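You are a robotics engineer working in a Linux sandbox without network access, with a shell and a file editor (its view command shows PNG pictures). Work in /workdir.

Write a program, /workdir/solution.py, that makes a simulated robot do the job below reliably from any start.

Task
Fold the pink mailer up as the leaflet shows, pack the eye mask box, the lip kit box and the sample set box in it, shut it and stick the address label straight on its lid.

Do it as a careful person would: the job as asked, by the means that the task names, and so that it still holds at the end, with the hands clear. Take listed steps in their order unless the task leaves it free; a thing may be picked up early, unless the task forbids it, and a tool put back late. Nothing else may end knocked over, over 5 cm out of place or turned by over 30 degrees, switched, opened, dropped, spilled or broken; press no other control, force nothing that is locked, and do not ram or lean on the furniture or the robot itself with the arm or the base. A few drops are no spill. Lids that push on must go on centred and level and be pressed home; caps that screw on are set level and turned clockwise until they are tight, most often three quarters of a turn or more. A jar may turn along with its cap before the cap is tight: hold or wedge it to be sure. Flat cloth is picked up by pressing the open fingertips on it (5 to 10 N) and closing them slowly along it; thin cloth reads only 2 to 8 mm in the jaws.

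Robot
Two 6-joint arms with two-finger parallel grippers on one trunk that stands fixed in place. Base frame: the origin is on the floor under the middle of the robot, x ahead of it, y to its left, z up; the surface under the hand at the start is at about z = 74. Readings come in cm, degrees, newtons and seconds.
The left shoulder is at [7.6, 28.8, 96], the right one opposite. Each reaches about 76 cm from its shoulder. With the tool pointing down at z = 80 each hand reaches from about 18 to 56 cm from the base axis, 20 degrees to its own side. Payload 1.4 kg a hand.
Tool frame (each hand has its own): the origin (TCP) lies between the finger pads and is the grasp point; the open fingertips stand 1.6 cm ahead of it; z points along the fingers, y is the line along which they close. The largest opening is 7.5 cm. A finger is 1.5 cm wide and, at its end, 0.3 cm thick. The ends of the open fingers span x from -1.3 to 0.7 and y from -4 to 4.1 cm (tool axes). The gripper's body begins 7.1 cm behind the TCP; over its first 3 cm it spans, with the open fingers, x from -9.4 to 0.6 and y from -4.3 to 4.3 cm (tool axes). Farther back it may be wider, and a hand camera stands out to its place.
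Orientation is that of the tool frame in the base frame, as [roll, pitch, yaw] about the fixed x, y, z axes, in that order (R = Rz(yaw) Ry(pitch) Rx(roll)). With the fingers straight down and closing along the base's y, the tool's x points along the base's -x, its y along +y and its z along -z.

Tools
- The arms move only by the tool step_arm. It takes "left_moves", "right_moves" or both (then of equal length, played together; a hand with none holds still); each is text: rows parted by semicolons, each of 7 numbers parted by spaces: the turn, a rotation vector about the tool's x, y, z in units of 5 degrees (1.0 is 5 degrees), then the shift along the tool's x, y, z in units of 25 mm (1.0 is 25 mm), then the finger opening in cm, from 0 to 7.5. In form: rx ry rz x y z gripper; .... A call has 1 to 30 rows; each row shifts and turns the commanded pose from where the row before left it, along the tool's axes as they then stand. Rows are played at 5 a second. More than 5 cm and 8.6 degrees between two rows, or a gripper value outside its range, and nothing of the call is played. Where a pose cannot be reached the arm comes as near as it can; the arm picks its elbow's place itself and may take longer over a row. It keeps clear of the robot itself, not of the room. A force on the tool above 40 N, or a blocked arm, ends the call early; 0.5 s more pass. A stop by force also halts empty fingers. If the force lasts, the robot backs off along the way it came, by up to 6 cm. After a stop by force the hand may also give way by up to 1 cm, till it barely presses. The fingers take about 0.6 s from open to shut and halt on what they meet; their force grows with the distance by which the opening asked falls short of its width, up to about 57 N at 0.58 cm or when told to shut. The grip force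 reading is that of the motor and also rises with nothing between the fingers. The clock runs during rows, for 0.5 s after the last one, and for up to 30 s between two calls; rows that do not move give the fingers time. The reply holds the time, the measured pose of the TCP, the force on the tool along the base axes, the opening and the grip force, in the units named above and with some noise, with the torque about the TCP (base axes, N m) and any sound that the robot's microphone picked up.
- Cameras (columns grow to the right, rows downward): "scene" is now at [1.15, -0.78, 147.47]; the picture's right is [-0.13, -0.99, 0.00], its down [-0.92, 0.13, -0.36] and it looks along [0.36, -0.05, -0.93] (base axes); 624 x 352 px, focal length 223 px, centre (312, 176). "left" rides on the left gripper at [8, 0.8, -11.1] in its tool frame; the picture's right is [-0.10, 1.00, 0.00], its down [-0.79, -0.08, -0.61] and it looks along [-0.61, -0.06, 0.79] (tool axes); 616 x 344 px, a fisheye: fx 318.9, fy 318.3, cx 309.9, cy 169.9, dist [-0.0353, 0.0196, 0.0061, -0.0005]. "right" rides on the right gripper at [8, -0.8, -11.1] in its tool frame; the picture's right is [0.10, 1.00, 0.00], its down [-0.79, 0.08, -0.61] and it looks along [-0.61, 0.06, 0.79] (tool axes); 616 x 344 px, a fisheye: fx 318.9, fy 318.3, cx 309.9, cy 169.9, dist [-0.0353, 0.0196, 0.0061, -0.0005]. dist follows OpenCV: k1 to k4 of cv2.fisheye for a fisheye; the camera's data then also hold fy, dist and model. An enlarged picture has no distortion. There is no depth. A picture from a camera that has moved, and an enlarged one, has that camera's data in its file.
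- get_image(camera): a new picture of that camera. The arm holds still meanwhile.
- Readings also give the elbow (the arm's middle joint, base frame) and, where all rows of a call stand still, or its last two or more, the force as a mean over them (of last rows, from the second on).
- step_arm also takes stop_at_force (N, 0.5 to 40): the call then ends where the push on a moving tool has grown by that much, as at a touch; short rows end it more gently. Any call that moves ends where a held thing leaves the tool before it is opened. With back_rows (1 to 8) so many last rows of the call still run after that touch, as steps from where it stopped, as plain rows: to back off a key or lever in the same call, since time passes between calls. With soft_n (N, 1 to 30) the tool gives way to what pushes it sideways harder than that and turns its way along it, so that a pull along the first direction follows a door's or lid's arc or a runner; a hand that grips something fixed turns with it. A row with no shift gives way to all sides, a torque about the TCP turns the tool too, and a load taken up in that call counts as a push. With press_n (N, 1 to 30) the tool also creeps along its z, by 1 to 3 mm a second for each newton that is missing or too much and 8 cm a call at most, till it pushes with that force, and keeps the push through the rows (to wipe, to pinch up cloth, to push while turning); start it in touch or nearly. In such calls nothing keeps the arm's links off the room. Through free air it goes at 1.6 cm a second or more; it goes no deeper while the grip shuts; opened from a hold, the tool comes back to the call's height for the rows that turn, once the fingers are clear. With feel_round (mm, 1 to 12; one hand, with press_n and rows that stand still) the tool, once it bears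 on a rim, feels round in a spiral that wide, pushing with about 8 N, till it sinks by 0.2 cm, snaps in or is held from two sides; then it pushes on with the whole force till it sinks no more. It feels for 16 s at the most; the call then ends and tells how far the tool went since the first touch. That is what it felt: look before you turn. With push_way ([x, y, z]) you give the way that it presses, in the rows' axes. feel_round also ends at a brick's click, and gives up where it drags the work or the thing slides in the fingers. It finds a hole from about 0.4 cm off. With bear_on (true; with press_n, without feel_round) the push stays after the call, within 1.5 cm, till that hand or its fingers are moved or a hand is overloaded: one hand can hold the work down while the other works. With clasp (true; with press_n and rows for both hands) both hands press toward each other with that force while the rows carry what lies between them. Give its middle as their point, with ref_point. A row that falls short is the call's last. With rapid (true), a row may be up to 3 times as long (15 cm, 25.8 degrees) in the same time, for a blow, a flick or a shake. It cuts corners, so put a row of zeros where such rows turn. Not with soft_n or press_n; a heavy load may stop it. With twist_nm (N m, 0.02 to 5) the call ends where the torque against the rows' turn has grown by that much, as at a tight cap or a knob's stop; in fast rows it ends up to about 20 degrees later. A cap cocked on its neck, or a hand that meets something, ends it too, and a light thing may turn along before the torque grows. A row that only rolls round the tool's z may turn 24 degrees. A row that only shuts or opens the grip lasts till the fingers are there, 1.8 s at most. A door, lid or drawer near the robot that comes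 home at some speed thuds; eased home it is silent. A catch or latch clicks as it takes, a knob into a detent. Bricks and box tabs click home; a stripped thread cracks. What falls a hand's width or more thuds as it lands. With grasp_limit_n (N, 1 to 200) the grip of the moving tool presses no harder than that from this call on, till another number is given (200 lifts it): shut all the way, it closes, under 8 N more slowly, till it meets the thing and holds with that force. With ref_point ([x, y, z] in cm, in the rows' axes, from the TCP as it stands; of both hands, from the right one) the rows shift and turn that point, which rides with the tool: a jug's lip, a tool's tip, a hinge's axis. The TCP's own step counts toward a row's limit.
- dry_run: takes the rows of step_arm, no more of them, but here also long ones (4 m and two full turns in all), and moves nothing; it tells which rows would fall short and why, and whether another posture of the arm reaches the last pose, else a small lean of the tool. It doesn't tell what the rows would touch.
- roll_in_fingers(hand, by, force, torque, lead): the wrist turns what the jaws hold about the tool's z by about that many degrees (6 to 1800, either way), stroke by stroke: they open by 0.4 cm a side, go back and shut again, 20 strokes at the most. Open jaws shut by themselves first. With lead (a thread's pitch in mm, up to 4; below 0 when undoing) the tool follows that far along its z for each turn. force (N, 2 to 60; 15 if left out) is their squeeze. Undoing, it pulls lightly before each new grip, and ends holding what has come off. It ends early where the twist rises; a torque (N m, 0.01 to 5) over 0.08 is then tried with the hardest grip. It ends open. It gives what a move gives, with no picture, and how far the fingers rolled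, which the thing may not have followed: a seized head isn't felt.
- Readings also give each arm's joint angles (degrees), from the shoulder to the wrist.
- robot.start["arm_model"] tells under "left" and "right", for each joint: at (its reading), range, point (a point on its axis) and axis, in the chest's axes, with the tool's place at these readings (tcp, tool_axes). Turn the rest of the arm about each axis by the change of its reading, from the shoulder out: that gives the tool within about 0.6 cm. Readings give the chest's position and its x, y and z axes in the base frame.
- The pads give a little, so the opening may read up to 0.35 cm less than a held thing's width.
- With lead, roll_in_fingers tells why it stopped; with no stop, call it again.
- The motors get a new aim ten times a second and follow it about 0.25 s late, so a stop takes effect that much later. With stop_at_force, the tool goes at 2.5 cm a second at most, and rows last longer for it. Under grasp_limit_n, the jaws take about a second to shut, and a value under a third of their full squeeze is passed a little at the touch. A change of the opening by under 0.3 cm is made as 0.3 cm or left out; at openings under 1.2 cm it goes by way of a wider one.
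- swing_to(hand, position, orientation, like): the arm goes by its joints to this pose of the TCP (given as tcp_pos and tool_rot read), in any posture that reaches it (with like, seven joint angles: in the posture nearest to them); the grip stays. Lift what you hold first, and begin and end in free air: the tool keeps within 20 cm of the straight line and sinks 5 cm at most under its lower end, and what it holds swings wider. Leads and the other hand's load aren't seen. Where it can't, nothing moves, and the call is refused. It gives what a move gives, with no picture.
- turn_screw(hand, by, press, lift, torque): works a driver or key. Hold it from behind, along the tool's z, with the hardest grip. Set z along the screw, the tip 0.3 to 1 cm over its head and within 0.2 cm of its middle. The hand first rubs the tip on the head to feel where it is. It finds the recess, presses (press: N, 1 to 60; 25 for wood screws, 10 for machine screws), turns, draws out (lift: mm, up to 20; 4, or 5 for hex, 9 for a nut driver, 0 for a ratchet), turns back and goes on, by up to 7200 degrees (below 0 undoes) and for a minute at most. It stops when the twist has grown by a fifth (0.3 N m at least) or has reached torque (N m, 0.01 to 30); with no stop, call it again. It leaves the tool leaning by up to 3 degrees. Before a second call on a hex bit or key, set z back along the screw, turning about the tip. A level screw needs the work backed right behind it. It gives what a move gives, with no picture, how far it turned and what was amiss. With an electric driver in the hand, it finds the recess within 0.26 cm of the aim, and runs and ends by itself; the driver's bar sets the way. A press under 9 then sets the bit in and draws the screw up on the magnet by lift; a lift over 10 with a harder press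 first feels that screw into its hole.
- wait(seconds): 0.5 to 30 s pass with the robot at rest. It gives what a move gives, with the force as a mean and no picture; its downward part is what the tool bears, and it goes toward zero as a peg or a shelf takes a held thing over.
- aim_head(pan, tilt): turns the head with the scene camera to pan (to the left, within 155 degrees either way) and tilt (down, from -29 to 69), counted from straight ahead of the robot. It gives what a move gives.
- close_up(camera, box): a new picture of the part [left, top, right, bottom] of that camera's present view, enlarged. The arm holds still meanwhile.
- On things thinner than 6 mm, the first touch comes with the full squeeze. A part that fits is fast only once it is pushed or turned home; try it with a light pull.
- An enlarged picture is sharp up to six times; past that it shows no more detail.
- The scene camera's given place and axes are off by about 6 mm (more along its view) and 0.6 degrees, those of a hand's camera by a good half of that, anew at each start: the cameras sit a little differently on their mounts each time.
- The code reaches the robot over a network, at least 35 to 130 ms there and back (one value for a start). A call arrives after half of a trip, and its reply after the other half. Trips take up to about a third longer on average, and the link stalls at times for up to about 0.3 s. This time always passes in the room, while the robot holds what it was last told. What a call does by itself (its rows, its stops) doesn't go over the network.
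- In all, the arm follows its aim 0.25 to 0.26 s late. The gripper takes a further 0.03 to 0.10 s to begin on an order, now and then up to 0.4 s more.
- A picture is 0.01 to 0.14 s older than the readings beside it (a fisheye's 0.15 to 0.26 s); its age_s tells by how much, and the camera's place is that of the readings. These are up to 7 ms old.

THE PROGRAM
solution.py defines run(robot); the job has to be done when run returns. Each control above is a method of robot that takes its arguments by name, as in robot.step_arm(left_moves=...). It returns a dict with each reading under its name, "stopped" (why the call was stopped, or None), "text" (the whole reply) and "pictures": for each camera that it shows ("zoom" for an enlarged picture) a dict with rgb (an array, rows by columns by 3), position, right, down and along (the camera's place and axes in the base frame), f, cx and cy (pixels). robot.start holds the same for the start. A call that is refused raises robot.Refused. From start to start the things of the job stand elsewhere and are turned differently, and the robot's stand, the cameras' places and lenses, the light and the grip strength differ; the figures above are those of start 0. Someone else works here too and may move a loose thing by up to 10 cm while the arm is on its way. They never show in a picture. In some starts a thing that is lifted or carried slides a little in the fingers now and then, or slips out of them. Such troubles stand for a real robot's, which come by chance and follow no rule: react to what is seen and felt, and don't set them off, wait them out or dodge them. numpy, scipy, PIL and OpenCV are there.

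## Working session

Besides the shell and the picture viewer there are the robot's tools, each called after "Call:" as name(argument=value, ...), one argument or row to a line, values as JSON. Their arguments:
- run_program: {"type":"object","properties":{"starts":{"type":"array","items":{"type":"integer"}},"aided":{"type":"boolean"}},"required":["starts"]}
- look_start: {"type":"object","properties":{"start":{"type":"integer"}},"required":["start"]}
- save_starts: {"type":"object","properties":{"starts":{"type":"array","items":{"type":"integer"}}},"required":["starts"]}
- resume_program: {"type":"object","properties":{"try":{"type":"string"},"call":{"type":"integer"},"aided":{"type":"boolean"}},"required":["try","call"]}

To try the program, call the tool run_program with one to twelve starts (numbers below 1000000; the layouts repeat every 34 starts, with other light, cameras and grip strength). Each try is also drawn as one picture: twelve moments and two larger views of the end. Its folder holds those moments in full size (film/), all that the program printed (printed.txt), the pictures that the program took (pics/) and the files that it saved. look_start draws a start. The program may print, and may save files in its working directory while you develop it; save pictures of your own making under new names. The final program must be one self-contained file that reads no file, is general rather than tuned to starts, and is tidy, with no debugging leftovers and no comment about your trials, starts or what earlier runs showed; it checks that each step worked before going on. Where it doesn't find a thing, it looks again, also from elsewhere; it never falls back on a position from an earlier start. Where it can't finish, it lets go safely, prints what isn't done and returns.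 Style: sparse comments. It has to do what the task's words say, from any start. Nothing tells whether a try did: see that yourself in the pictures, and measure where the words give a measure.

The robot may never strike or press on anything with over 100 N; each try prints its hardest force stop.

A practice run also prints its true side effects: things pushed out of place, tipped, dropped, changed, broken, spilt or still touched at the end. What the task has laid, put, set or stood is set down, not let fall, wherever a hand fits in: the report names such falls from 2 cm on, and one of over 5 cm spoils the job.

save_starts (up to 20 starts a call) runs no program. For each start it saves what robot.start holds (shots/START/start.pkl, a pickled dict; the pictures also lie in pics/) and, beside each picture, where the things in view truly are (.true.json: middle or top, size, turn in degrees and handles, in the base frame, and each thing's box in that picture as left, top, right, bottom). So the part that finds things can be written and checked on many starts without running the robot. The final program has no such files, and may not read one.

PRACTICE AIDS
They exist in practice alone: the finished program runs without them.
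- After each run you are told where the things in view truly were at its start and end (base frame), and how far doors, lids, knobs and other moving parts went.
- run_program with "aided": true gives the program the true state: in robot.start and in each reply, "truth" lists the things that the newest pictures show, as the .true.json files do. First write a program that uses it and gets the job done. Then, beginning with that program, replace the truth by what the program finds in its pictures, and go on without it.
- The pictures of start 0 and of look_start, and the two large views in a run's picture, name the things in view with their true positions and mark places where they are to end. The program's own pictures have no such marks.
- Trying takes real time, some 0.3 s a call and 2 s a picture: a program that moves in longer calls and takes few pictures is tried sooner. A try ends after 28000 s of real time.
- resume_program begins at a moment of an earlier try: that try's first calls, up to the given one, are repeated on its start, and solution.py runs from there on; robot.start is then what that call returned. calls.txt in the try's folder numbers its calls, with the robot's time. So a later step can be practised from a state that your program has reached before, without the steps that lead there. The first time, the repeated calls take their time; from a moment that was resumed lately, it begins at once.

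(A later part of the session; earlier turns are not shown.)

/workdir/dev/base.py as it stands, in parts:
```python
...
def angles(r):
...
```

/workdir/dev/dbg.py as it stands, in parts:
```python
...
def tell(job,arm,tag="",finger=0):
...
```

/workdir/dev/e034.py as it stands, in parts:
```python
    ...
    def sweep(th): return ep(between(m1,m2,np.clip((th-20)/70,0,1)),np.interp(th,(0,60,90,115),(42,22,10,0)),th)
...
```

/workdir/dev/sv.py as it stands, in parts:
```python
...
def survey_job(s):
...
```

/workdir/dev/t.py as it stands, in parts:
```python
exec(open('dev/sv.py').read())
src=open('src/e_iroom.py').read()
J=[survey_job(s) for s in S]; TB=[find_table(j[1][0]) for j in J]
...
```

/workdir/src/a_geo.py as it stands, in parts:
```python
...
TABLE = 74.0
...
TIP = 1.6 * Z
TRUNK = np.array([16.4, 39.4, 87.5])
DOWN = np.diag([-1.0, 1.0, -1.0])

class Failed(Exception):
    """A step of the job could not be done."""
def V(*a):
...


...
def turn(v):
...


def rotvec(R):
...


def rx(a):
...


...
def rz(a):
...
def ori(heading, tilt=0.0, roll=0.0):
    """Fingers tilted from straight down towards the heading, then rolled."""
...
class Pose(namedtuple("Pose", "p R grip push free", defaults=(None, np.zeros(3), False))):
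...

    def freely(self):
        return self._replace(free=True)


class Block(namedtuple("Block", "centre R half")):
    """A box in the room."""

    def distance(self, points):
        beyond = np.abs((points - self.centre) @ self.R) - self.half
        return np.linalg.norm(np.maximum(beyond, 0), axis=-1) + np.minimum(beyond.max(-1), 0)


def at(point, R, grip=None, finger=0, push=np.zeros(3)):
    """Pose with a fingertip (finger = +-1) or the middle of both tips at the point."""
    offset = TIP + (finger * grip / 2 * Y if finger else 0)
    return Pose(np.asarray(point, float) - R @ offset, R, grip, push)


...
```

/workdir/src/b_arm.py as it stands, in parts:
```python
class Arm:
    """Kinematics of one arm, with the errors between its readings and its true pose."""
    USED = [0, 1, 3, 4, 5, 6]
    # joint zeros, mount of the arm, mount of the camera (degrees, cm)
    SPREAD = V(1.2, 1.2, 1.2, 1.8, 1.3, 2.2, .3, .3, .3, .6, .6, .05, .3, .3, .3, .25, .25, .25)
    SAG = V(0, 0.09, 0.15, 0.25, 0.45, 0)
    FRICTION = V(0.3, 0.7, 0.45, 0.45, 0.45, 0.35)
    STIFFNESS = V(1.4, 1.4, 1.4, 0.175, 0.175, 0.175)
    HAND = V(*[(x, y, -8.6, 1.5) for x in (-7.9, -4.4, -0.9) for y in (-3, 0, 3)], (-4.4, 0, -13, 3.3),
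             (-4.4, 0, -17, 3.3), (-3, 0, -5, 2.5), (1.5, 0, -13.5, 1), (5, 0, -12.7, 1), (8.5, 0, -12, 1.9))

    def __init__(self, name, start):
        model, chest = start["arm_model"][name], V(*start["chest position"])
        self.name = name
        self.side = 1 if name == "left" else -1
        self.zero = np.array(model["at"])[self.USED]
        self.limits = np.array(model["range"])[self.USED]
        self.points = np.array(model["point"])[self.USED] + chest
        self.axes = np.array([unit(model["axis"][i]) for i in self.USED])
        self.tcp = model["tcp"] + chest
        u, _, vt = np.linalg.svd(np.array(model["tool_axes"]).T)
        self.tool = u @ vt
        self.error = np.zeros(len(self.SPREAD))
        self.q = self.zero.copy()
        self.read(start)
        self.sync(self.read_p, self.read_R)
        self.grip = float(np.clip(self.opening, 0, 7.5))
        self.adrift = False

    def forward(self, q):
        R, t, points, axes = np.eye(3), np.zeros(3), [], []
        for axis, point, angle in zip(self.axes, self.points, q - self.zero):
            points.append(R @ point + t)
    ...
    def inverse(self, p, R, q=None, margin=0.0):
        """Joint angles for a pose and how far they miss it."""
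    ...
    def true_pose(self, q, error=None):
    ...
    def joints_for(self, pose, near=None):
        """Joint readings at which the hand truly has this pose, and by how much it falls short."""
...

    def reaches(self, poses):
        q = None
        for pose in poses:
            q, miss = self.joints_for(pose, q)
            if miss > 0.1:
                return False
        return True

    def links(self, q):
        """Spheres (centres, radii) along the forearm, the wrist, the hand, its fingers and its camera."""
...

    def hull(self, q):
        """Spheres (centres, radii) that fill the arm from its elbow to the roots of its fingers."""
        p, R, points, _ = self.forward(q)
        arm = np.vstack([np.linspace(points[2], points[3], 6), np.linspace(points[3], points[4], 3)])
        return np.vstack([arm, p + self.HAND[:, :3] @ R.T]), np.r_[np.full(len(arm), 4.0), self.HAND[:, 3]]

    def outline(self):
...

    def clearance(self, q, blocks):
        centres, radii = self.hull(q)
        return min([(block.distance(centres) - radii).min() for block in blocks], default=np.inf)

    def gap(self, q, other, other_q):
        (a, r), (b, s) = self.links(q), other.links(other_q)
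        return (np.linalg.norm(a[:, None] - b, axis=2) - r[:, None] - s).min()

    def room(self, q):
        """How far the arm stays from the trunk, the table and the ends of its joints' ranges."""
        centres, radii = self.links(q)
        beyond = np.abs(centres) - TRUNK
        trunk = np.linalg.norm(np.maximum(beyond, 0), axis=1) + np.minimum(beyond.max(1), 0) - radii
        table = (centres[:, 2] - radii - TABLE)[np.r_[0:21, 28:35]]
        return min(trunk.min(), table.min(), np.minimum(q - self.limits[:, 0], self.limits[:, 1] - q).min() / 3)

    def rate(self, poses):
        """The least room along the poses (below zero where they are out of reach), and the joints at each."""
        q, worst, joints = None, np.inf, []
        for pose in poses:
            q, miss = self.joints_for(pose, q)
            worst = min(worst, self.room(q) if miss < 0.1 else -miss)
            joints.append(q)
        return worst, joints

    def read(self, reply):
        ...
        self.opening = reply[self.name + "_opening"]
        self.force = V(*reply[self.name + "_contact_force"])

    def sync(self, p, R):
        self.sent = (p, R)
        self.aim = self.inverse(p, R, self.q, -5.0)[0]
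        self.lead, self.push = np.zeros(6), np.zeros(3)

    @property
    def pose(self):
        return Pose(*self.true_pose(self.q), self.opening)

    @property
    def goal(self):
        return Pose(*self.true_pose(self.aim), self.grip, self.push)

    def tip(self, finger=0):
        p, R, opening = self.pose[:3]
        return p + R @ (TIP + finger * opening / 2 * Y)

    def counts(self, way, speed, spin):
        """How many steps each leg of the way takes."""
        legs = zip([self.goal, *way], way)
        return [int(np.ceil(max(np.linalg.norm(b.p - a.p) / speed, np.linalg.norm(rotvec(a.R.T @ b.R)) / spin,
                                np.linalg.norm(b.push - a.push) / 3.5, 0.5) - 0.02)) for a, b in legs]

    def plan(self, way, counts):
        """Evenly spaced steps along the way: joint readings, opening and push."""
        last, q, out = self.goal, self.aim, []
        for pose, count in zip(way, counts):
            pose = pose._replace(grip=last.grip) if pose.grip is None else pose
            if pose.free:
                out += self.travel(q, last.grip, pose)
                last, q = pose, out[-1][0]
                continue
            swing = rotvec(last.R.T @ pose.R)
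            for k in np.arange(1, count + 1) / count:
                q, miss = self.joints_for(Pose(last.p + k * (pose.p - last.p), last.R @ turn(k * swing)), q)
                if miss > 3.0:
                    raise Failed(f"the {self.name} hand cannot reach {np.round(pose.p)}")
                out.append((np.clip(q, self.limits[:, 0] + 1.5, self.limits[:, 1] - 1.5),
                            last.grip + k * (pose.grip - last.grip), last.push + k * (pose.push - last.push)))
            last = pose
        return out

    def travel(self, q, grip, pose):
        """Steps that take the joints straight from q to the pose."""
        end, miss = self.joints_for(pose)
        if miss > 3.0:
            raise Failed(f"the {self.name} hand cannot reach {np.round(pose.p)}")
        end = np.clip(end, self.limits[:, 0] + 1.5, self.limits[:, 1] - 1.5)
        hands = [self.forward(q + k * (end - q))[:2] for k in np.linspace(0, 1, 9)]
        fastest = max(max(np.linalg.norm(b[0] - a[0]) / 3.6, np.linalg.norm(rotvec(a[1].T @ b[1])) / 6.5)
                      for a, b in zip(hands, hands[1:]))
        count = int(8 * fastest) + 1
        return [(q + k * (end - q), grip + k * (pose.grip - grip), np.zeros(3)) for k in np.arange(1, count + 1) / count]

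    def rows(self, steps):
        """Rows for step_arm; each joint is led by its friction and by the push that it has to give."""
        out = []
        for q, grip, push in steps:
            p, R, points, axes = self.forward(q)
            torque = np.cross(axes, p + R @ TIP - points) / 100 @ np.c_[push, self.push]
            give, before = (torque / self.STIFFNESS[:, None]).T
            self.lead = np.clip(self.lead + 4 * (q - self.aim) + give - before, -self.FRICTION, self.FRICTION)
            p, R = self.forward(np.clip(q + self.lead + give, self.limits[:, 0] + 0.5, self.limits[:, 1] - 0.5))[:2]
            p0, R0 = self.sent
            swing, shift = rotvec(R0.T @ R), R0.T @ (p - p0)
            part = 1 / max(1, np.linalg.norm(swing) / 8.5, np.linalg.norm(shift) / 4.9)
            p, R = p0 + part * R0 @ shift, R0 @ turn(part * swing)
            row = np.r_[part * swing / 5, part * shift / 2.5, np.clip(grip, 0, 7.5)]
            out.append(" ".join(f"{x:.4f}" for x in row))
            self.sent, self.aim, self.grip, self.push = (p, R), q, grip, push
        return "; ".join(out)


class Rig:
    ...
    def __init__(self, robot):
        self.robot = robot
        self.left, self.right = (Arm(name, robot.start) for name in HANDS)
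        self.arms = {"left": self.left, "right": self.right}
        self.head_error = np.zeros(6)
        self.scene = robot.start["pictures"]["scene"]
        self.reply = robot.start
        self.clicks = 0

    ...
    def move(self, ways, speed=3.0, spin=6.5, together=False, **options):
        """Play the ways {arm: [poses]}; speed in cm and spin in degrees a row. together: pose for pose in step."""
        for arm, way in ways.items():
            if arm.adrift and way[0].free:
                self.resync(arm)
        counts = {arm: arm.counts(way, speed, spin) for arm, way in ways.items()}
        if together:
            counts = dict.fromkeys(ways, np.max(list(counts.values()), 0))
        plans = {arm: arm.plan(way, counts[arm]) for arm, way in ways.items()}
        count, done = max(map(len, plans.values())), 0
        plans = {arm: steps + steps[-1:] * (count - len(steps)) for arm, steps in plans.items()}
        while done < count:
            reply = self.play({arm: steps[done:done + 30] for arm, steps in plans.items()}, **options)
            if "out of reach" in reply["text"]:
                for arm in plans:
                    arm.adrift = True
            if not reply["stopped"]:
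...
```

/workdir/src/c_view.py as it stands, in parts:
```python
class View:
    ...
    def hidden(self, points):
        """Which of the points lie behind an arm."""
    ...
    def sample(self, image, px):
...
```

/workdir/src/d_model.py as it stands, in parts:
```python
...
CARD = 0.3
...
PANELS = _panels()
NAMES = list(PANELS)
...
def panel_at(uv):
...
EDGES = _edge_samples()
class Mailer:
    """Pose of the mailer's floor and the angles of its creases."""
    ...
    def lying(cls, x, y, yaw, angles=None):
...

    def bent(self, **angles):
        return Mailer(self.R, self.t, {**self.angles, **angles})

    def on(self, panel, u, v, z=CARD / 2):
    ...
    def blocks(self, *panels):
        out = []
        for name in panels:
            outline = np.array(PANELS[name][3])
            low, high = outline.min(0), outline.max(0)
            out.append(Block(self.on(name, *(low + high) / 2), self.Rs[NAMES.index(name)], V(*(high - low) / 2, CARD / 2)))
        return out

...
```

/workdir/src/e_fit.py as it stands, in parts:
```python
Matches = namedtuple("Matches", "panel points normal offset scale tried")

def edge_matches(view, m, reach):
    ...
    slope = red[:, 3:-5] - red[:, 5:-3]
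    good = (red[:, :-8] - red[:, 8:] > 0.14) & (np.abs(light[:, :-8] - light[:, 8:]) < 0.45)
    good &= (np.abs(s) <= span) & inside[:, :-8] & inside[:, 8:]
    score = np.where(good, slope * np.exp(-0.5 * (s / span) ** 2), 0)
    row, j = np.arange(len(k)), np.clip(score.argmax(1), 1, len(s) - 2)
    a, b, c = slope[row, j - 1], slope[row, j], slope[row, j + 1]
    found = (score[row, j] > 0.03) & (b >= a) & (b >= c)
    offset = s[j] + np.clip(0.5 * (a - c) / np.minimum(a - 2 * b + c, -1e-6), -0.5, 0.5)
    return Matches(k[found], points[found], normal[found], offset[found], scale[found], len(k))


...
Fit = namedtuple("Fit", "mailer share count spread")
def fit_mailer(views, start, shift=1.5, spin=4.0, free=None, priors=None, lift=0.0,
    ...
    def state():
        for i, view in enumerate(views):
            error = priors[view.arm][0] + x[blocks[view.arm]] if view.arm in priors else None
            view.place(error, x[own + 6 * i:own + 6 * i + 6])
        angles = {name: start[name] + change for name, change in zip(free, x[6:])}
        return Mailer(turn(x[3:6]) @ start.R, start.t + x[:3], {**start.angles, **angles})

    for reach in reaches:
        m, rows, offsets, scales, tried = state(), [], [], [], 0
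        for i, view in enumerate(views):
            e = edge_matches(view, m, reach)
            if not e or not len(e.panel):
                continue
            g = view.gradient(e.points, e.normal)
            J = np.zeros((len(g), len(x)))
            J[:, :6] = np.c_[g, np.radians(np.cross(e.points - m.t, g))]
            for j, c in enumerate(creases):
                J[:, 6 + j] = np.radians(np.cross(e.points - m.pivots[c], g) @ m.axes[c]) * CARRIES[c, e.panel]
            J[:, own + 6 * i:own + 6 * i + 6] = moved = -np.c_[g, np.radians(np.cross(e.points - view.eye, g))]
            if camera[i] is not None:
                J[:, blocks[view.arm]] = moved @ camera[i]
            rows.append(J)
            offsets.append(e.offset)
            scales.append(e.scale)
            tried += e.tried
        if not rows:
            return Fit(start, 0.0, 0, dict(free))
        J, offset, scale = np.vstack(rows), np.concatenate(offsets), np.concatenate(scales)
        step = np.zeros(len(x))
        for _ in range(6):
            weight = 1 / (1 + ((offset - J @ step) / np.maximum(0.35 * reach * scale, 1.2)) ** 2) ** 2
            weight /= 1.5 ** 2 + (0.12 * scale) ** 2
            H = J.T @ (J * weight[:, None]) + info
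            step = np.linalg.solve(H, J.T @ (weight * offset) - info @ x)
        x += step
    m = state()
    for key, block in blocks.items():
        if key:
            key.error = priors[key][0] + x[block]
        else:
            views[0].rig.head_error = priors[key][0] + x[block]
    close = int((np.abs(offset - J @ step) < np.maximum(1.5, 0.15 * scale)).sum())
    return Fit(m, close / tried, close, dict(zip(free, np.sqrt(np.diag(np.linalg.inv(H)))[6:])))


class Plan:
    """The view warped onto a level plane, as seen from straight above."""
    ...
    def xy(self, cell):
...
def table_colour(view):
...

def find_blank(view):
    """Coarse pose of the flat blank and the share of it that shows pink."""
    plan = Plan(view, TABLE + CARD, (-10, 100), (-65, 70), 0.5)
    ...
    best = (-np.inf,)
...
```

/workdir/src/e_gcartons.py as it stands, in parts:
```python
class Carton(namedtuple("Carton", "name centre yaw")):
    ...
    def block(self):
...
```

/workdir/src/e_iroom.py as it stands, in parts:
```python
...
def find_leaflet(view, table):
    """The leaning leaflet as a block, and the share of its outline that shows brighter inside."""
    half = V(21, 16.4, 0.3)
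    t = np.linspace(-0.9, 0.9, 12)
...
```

```bash
cd /workdir && cp -r src dev/src_old && python - <<'E'
import re
def sub(f,a,b,n=1):
    s=open(f).read(); assert s.count(a)>=1,(f,a); open(f,'w').write(s.replace(a,b) if n==0 else s.replace(a,b,n))
f='src/e_iroom.py'
sub(f,"V(21, 16.4, 0.3)","V(21, 14.85, 0.3)"); sub(f,"rx(54)","rx(60)")
f='src/a_geo.py'
sub(f,'''    def freely(self):
        return self._replace(free=True)
''','''    def freely(self):
        return self._replace(free=True)

    def carried(self, before, after):
        """The pose that rides along with a thing (anything with an R and a centre) from one place to the next."""
        Q = after.R @ before.R.T
        return self._replace(p=after.centre + Q @ (self.p - before.centre), R=Q @ self.R)
''')
sub(f,'''class Block(namedtuple("Block", "centre R half")):
    """A box in the room."""

    def distance(self, points):
        beyond = np.abs((points - self.centre) @ self.R) - self.half
        return np.linalg.norm(np.maximum(beyond, 0), axis=-1) + np.minimum(beyond.max(-1), 0)
''','''Block = namedtuple("Block", "centre R half")


def distance(blocks, points):
    """How far each point lies outside the nearest of the blocks."""
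    centres, Rs, halves = (np.array(part) for part in zip(*blocks))
    beyond = np.abs((points - centres[:, None]) @ Rs) - halves[:, None]
    return (np.linalg.norm(np.maximum(beyond, 0), axis=-1) + np.minimum(beyond.max(-1), 0)).min(0)
''')
sub(f,'TRUNK = np.array([16.4, 39.4, 87.5])\n','')
sub(f,'''def at(point''','''TRUNK = Block(np.zeros(3), np.eye(3), V(16.4, 39.4, 87.5))


def at(point''')
f='src/b_arm.py'
sub(f,'''    def hull(self, q):
        """Spheres (centres, radii) that fill the arm from its elbow to the roots of its fingers."""
        p, R, points, _ = self.forward(q)
        arm = np.vstack([np.linspace(points[2], points[3], 6), np.linspace(points[3], points[4], 3)])
        return np.vstack([arm, p + self.HAND[:, :3] @ R.T]), np.r_[np.full(len(arm), 4.0), self.HAND[:, 3]]
''','''    def hull(self, q, grip=None):
        """Spheres (centres, radii) that fill the arm from its elbow on; with the fingers if their opening is given."""
        p, R = self.true_pose(q)
        points, hand = self.forward(q)[2], self.HAND
        if grip is not None:
            hand = np.vstack([hand, *[(self.FINGER + (0, grip / 2, 0, 0)) * (1, k, 1, 1) for k in (-1, 1)]])
        arm = np.vstack([np.linspace(points[2], points[3], 6), np.linspace(points[3], points[4], 3)])
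        return np.vstack([arm, p + hand[:, :3] @ R.T]), np.r_[np.full(len(arm), 4.0), hand[:, 3]]
''')
sub(f,'''(8.5, 0, -12, 1.9))
''','''(8.5, 0, -12, 1.9))
    FINGER = V((0, 0.2, 1.1, 0.5), (-0.7, 0.4, -0.8, 1.1), (-1.6, 0.6, -3, 1.7))
''')
sub(f,'''    def clearance(self, q, blocks):
        centres, radii = self.hull(q)
        return min([(block.distance(centres) - radii).min() for block in blocks], default=np.inf)
''','''    def clearance(self, q, blocks, grip=None):
        centres, radii = self.hull(q, grip)
        return (distance(blocks, centres) - radii).min() if blocks else np.inf
''')
sub(f,'''        beyond = np.abs(centres) - TRUNK
        trunk = np.linalg.norm(np.maximum(beyond, 0), axis=1) + np.minimum(beyond.max(1), 0) - radii
''','''        trunk = distance([TRUNK], centres) - radii
''')
sub(f,'''    def rate(self, poses):
        """The least room along the poses (below zero where they are out of reach), and the joints at each."""
        q, worst, joints = None, np.inf, []
        for pose in poses:
            q, miss = self.joints_for(pose, q)
            worst = min(worst, self.room(q) if miss < 0.1 else -miss)
            joints.append(q)
        return worst, joints
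''','''    def rate(self, poses, blocks=(), other_q=None, floor=0.0):
        """The least room along the poses; below zero where they are out of reach. It stops at the floor."""
        q, worst = None, np.inf
        for pose in poses:
            q, miss = self.joints_for(pose, q)
            worst = min(worst, self.room(q), self.clearance(q, blocks)) if miss < 0.1 else -miss
            if other_q is not None:
                worst = min(worst, self.gap(q, other_q))
            if worst < floor:
                break
        return worst
''')
sub(f,'''    def gap(self, q, other, other_q):
        (a, r), (b, s) = self.links(q), other.links(other_q)''','''    def gap(self, q, other_q):
        (a, r), (b, s) = self.links(q), self.other.links(other_q)''')
sub(f,'''    def reaches(self, poses):
        q = None
        for pose in poses:
            q, miss = self.joints_for(pose, q)
            if miss > 0.1:
                return False
        return True

''','')
sub(f,'def plan(self, way, counts):','def plan(self, way, counts, blocks):')
sub(f,'self.travel(q, last.grip, pose)','self.travel(q, last.grip, pose, blocks)')
s=open(f).read(); a=s.index('    def travel('); b=s.index('    def rows(')
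s=s[:a]+'''    def sweep(self, stops):
        """Joint angles, a row apart, straight from stop to stop."""
        out = []
        for q, end in zip(stops, stops[1:]):
            hands = [self.forward(q + k * (end - q))[:2] for k in np.linspace(0, 1, 9)]
            fastest = max(max(np.linalg.norm(b[0] - a[0]) / 3.6, np.linalg.norm(rotvec(a[1].T @ b[1])) / 6.5)
                          for a, b in zip(hands, hands[1:]))
            out += list(np.linspace(q, end, int(8 * fastest) + 2)[1:])
        return out

    def travel(self, q, grip, pose, blocks):
        """Steps that take the joints from q to the pose, higher up where something is in the way."""
        low, high = self.limits[:, 0] + 1.5, self.limits[:, 1] - 1.5
        end, miss = self.joints_for(pose)
        if miss > 3.0:
            raise Failed(f"the {self.name} hand cannot reach {np.round(pose.p)}")
        end, wide = np.clip(end, low, high), max(grip, pose.grip)

        def spare(joints):
            return min(self.clearance(joints, blocks, wide), self.gap(joints, self.other.aim), self.room(joints) + 1.5)

        def raised(joints, height, back):
            p, R = self.forward(joints)[:2]
            return self.inverse(p + height * Z - back * R[:, 2], R, joints, 4.0)[0]

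        def routes():
            yield []
            for height, back in ((6, 0), (3, 6), (13, 0), (12, 8), (22, 0)):
                up, down = raised(q, height, back), raised(end, height, back)
                yield from ([down], [up], [up, down], [up, self.joints_for(self.rest)[0], down])

        enough, best = min(2.5, spare(q) - 0.2, spare(end) - 0.2), (-np.inf, None)
        for vias in routes():
            path = self.sweep([q, *vias, end])
            best = max(best, (min(map(spare, path)), path), key=lambda option: option[0])
            if best[0] >= enough:
                break
        grips = np.linspace(grip, pose.grip, len(best[1]) + 1)[1:]
        return [(joints, opening, np.zeros(3)) for joints, opening in zip(best[1], grips)]

'''+s[b:]
open(f,'w').write(s)
sub(f,'''        self.adrift = False

    def forward''','''        self.adrift = False
        self.other = None
        self.rest = at(V(24, 42 * self.side, 100), ori(20 * self.side), 7.5).freely()

    def forward''')
sub(f,'''        self.head_error = np.zeros(6)
''','''        self.left.other, self.right.other = self.right, self.left
        self.obstacles = list
        self.head_error = np.zeros(6)
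''')
sub(f,'arm.plan(way, counts[arm]) for','arm.plan(way, counts[arm], self.obstacles()) for')

f='src/d_model.py'
sub(f,'''    def bent(self, **angles):
        return Mailer(self.R, self.t, {**self.angles, **angles})
''','''    @property
    def centre(self):
        """The middle of the back wall's crease, about which the blank balances."""
        return self(0, 5.9)

    def frame(self, panel):
        return self.Rs[NAMES.index(panel)]

    def bent(self, **angles):
        return Mailer(self.R, self.t, {**self.angles, **angles})

    def placed(self, centre, R):
        return Mailer(R, centre - 5.9 * R[:, 1], self.angles)

    def towards(self, other, share):
        """That share of the way to the other's pose and angles."""
        moved = self.placed(self.centre + share * (other.centre - self.centre), turn(share * rotvec(other.R @ self.R.T)) @ self.R)
        return moved.bent(**{name: a + share * (other[name] - a) for name, a in self.angles.items()})

    def rim(self):
        k = EDGES[::3, 0].astype(int)
        return np.einsum("nij,nj->ni", self.Rs[k, :, :2], EDGES[::3, 1:3]) + self.ts[k]
''')
sub(f,'''        out = []
        for name in panels:''','''        out = []
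        for name in panels or NAMES:''')
sub(f,'self.Rs[NAMES.index(name)], V(*(high','self.frame(name), V(*(high')

f='src/e_fit.py'
sub(f,'"panel points normal offset scale tried")','"panel points normal offset scale plain tried")')
sub(f,'''    return Matches(k[found], points[found], normal[found], offset[found], scale[found], len(k))''',
'''    plain = ~view.hidden(points)
    return Matches(k[found], points[found], normal[found], offset[found], scale[found], plain[found], plain.sum())''')
sub(f,"m, rows, offsets, scales, tried = state(), [], [], [], 0","m, rows, found = state(), [], []")
sub(f,'''            offsets.append(e.offset)
            scales.append(e.scale)
            tried += e.tried
''','''            found.append((e.offset, e.scale, e.plain, [e.tried]))
''')
sub(f,"        J, offset, scale = np.vstack(rows), np.concatenate(offsets), np.concatenate(scales)\n","        J = np.vstack(rows)\n        offset, scale, plain, tried = map(np.concatenate, zip(*found))\n")
sub(f,'''    close = int((np.abs(offset - J @ step) < np.maximum(1.5, 0.15 * scale)).sum())
    return Fit(m, close / tried, close,''','''    close = np.abs(offset - J @ step) < np.maximum(1.5, 0.15 * scale)
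    return Fit(m, (close & plain).sum() / max(tried.sum(), 20), int(close.sum()),''')
s=open(f).read(); a=s.index('def find_blank(')
s=s[:a]+'''def pinkness(view):
    """1 where the picture shows pink card, -1 where it shows something else and 0 where it is too dark to tell."""
    red, blue, light = table_colour(view)
    pink = (view.red - red > 0.2) & (view.red - red < 0.9) & (view.blue - blue > -0.08)
    return np.where(pink, 1, np.where(view.light > light - 0.5, -1, 0)).astype(np.float32)


def find_blank(view):
    """Coarse pose of the flat blank and the share of it that shows pink."""
    plan = Plan(view, TABLE + CARD, (-10, 100), (-65, 70), 0.5)
    evidence = view.sample(pinkness(view), view.px(plan.points)) * plan.seen
    grid = np.stack(np.meshgrid(*[np.arange(-31, 31.1, 0.5)] * 2), -1)
    best = (-np.inf,)
    for yaw in range(-180, 180, 3):
        shape = (panel_at(grid @ rz(yaw)[:2, :2]) >= 0).astype(np.float32)
        _, score, _, cell = cv2.minMaxLoc(cv2.matchTemplate(evidence, shape, cv2.TM_CCORR))
        best = max(best, (score / shape.sum(), *(plan.xy(cell) + 31), yaw))
    return Mailer.lying(*best[1:]), best[0]


def search_mailer(view, m):
    """Shift and turn the mailer on the table till its silhouette covers the pink best."""
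    evidence = cv2.resize(pinkness(view), None, fx=0.5, fy=0.5, interpolation=cv2.INTER_AREA)
    panels = [np.array([m.on(name, *p) for p in PANELS[name][3]]) - m.centre for name in NAMES]
    corners, ends = np.vstack(panels), np.cumsum([len(panel) for panel in panels])[:-1]

    def cover(x):
        mask = np.zeros(evidence.shape, np.uint8)
        px = view.px(m.centre + V(*x[:2], 0) + corners @ rz(x[2]).T)
        for outline in np.split(np.round(4 * px).astype(np.int32), ends):
            cv2.fillPoly(mask, [outline], 1, shift=3)
        return evidence[mask > 0].sum()

    x = np.zeros(3)
    for step, count in ((3.5, 3), (1.6, 2), (0.7, 2)):
        x = max(x + step * np.mgrid[[slice(-count, count + 1)] * 3].reshape(3, -1).T * (1, 1, 3.5), key=cover)
    return m.placed(m.centre + V(*x[:2], 0), rz(x[2]) @ m.R)


'''
open(f,'w').write(s)
E
git -C /workdir status 2>/dev/null | head -2; python - <<'E'
exec(open('/workdir/dev/sv.py').read())
job,views,T=survey_job(2); v=views[0]
for d in ((8,-6,20),(-7,7,-30),(0,10,0)):
    t0=time.time(); m=job.m; m1=m.placed(m.centre+V(*d[:2],0),rz(d[2])@m.R); r=search_mailer(v,m1); print(r.t-m.t,r.yaw-m.yaw,time.time()-t0)
print(find_blank(v)[1])
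a=job.right; t0=time.time()
for i in range(100): a.joints_for(a.rest)
print('ik',time.time()-t0); q=a.joints_for(a.rest)[0]; B=job.m.blocks(); t0=time.time()
for i in range(100): a.clearance(q,B,3)
print('clear',time.time()-t0); t0=time.time()
for i in range(100): a.room(q)
print('room',time.time()-t0); t0=time.time()
for i in range(100): a.gap(q,q)
print('gap',time.time()-t0); t0=time.time()
for i in range(100): m.bent(back=3)
print('bent',time.time()-t0)
E
```

```text
[ 0.33 -0.01  0.  ] 1.0999999999999943 0.07740497589111328
[ 0.7  -0.01  0.  ] 0.10000000000000853 0.07477998733520508
[0.7 0.2 0. ] 0.0 0.07558655738830566
0.9480782
ik 0.13607430458068848
clear 0.058106422424316406
room 0.024904727935791016
gap 0.048098087310791016
bent 0.024717330932617188
```

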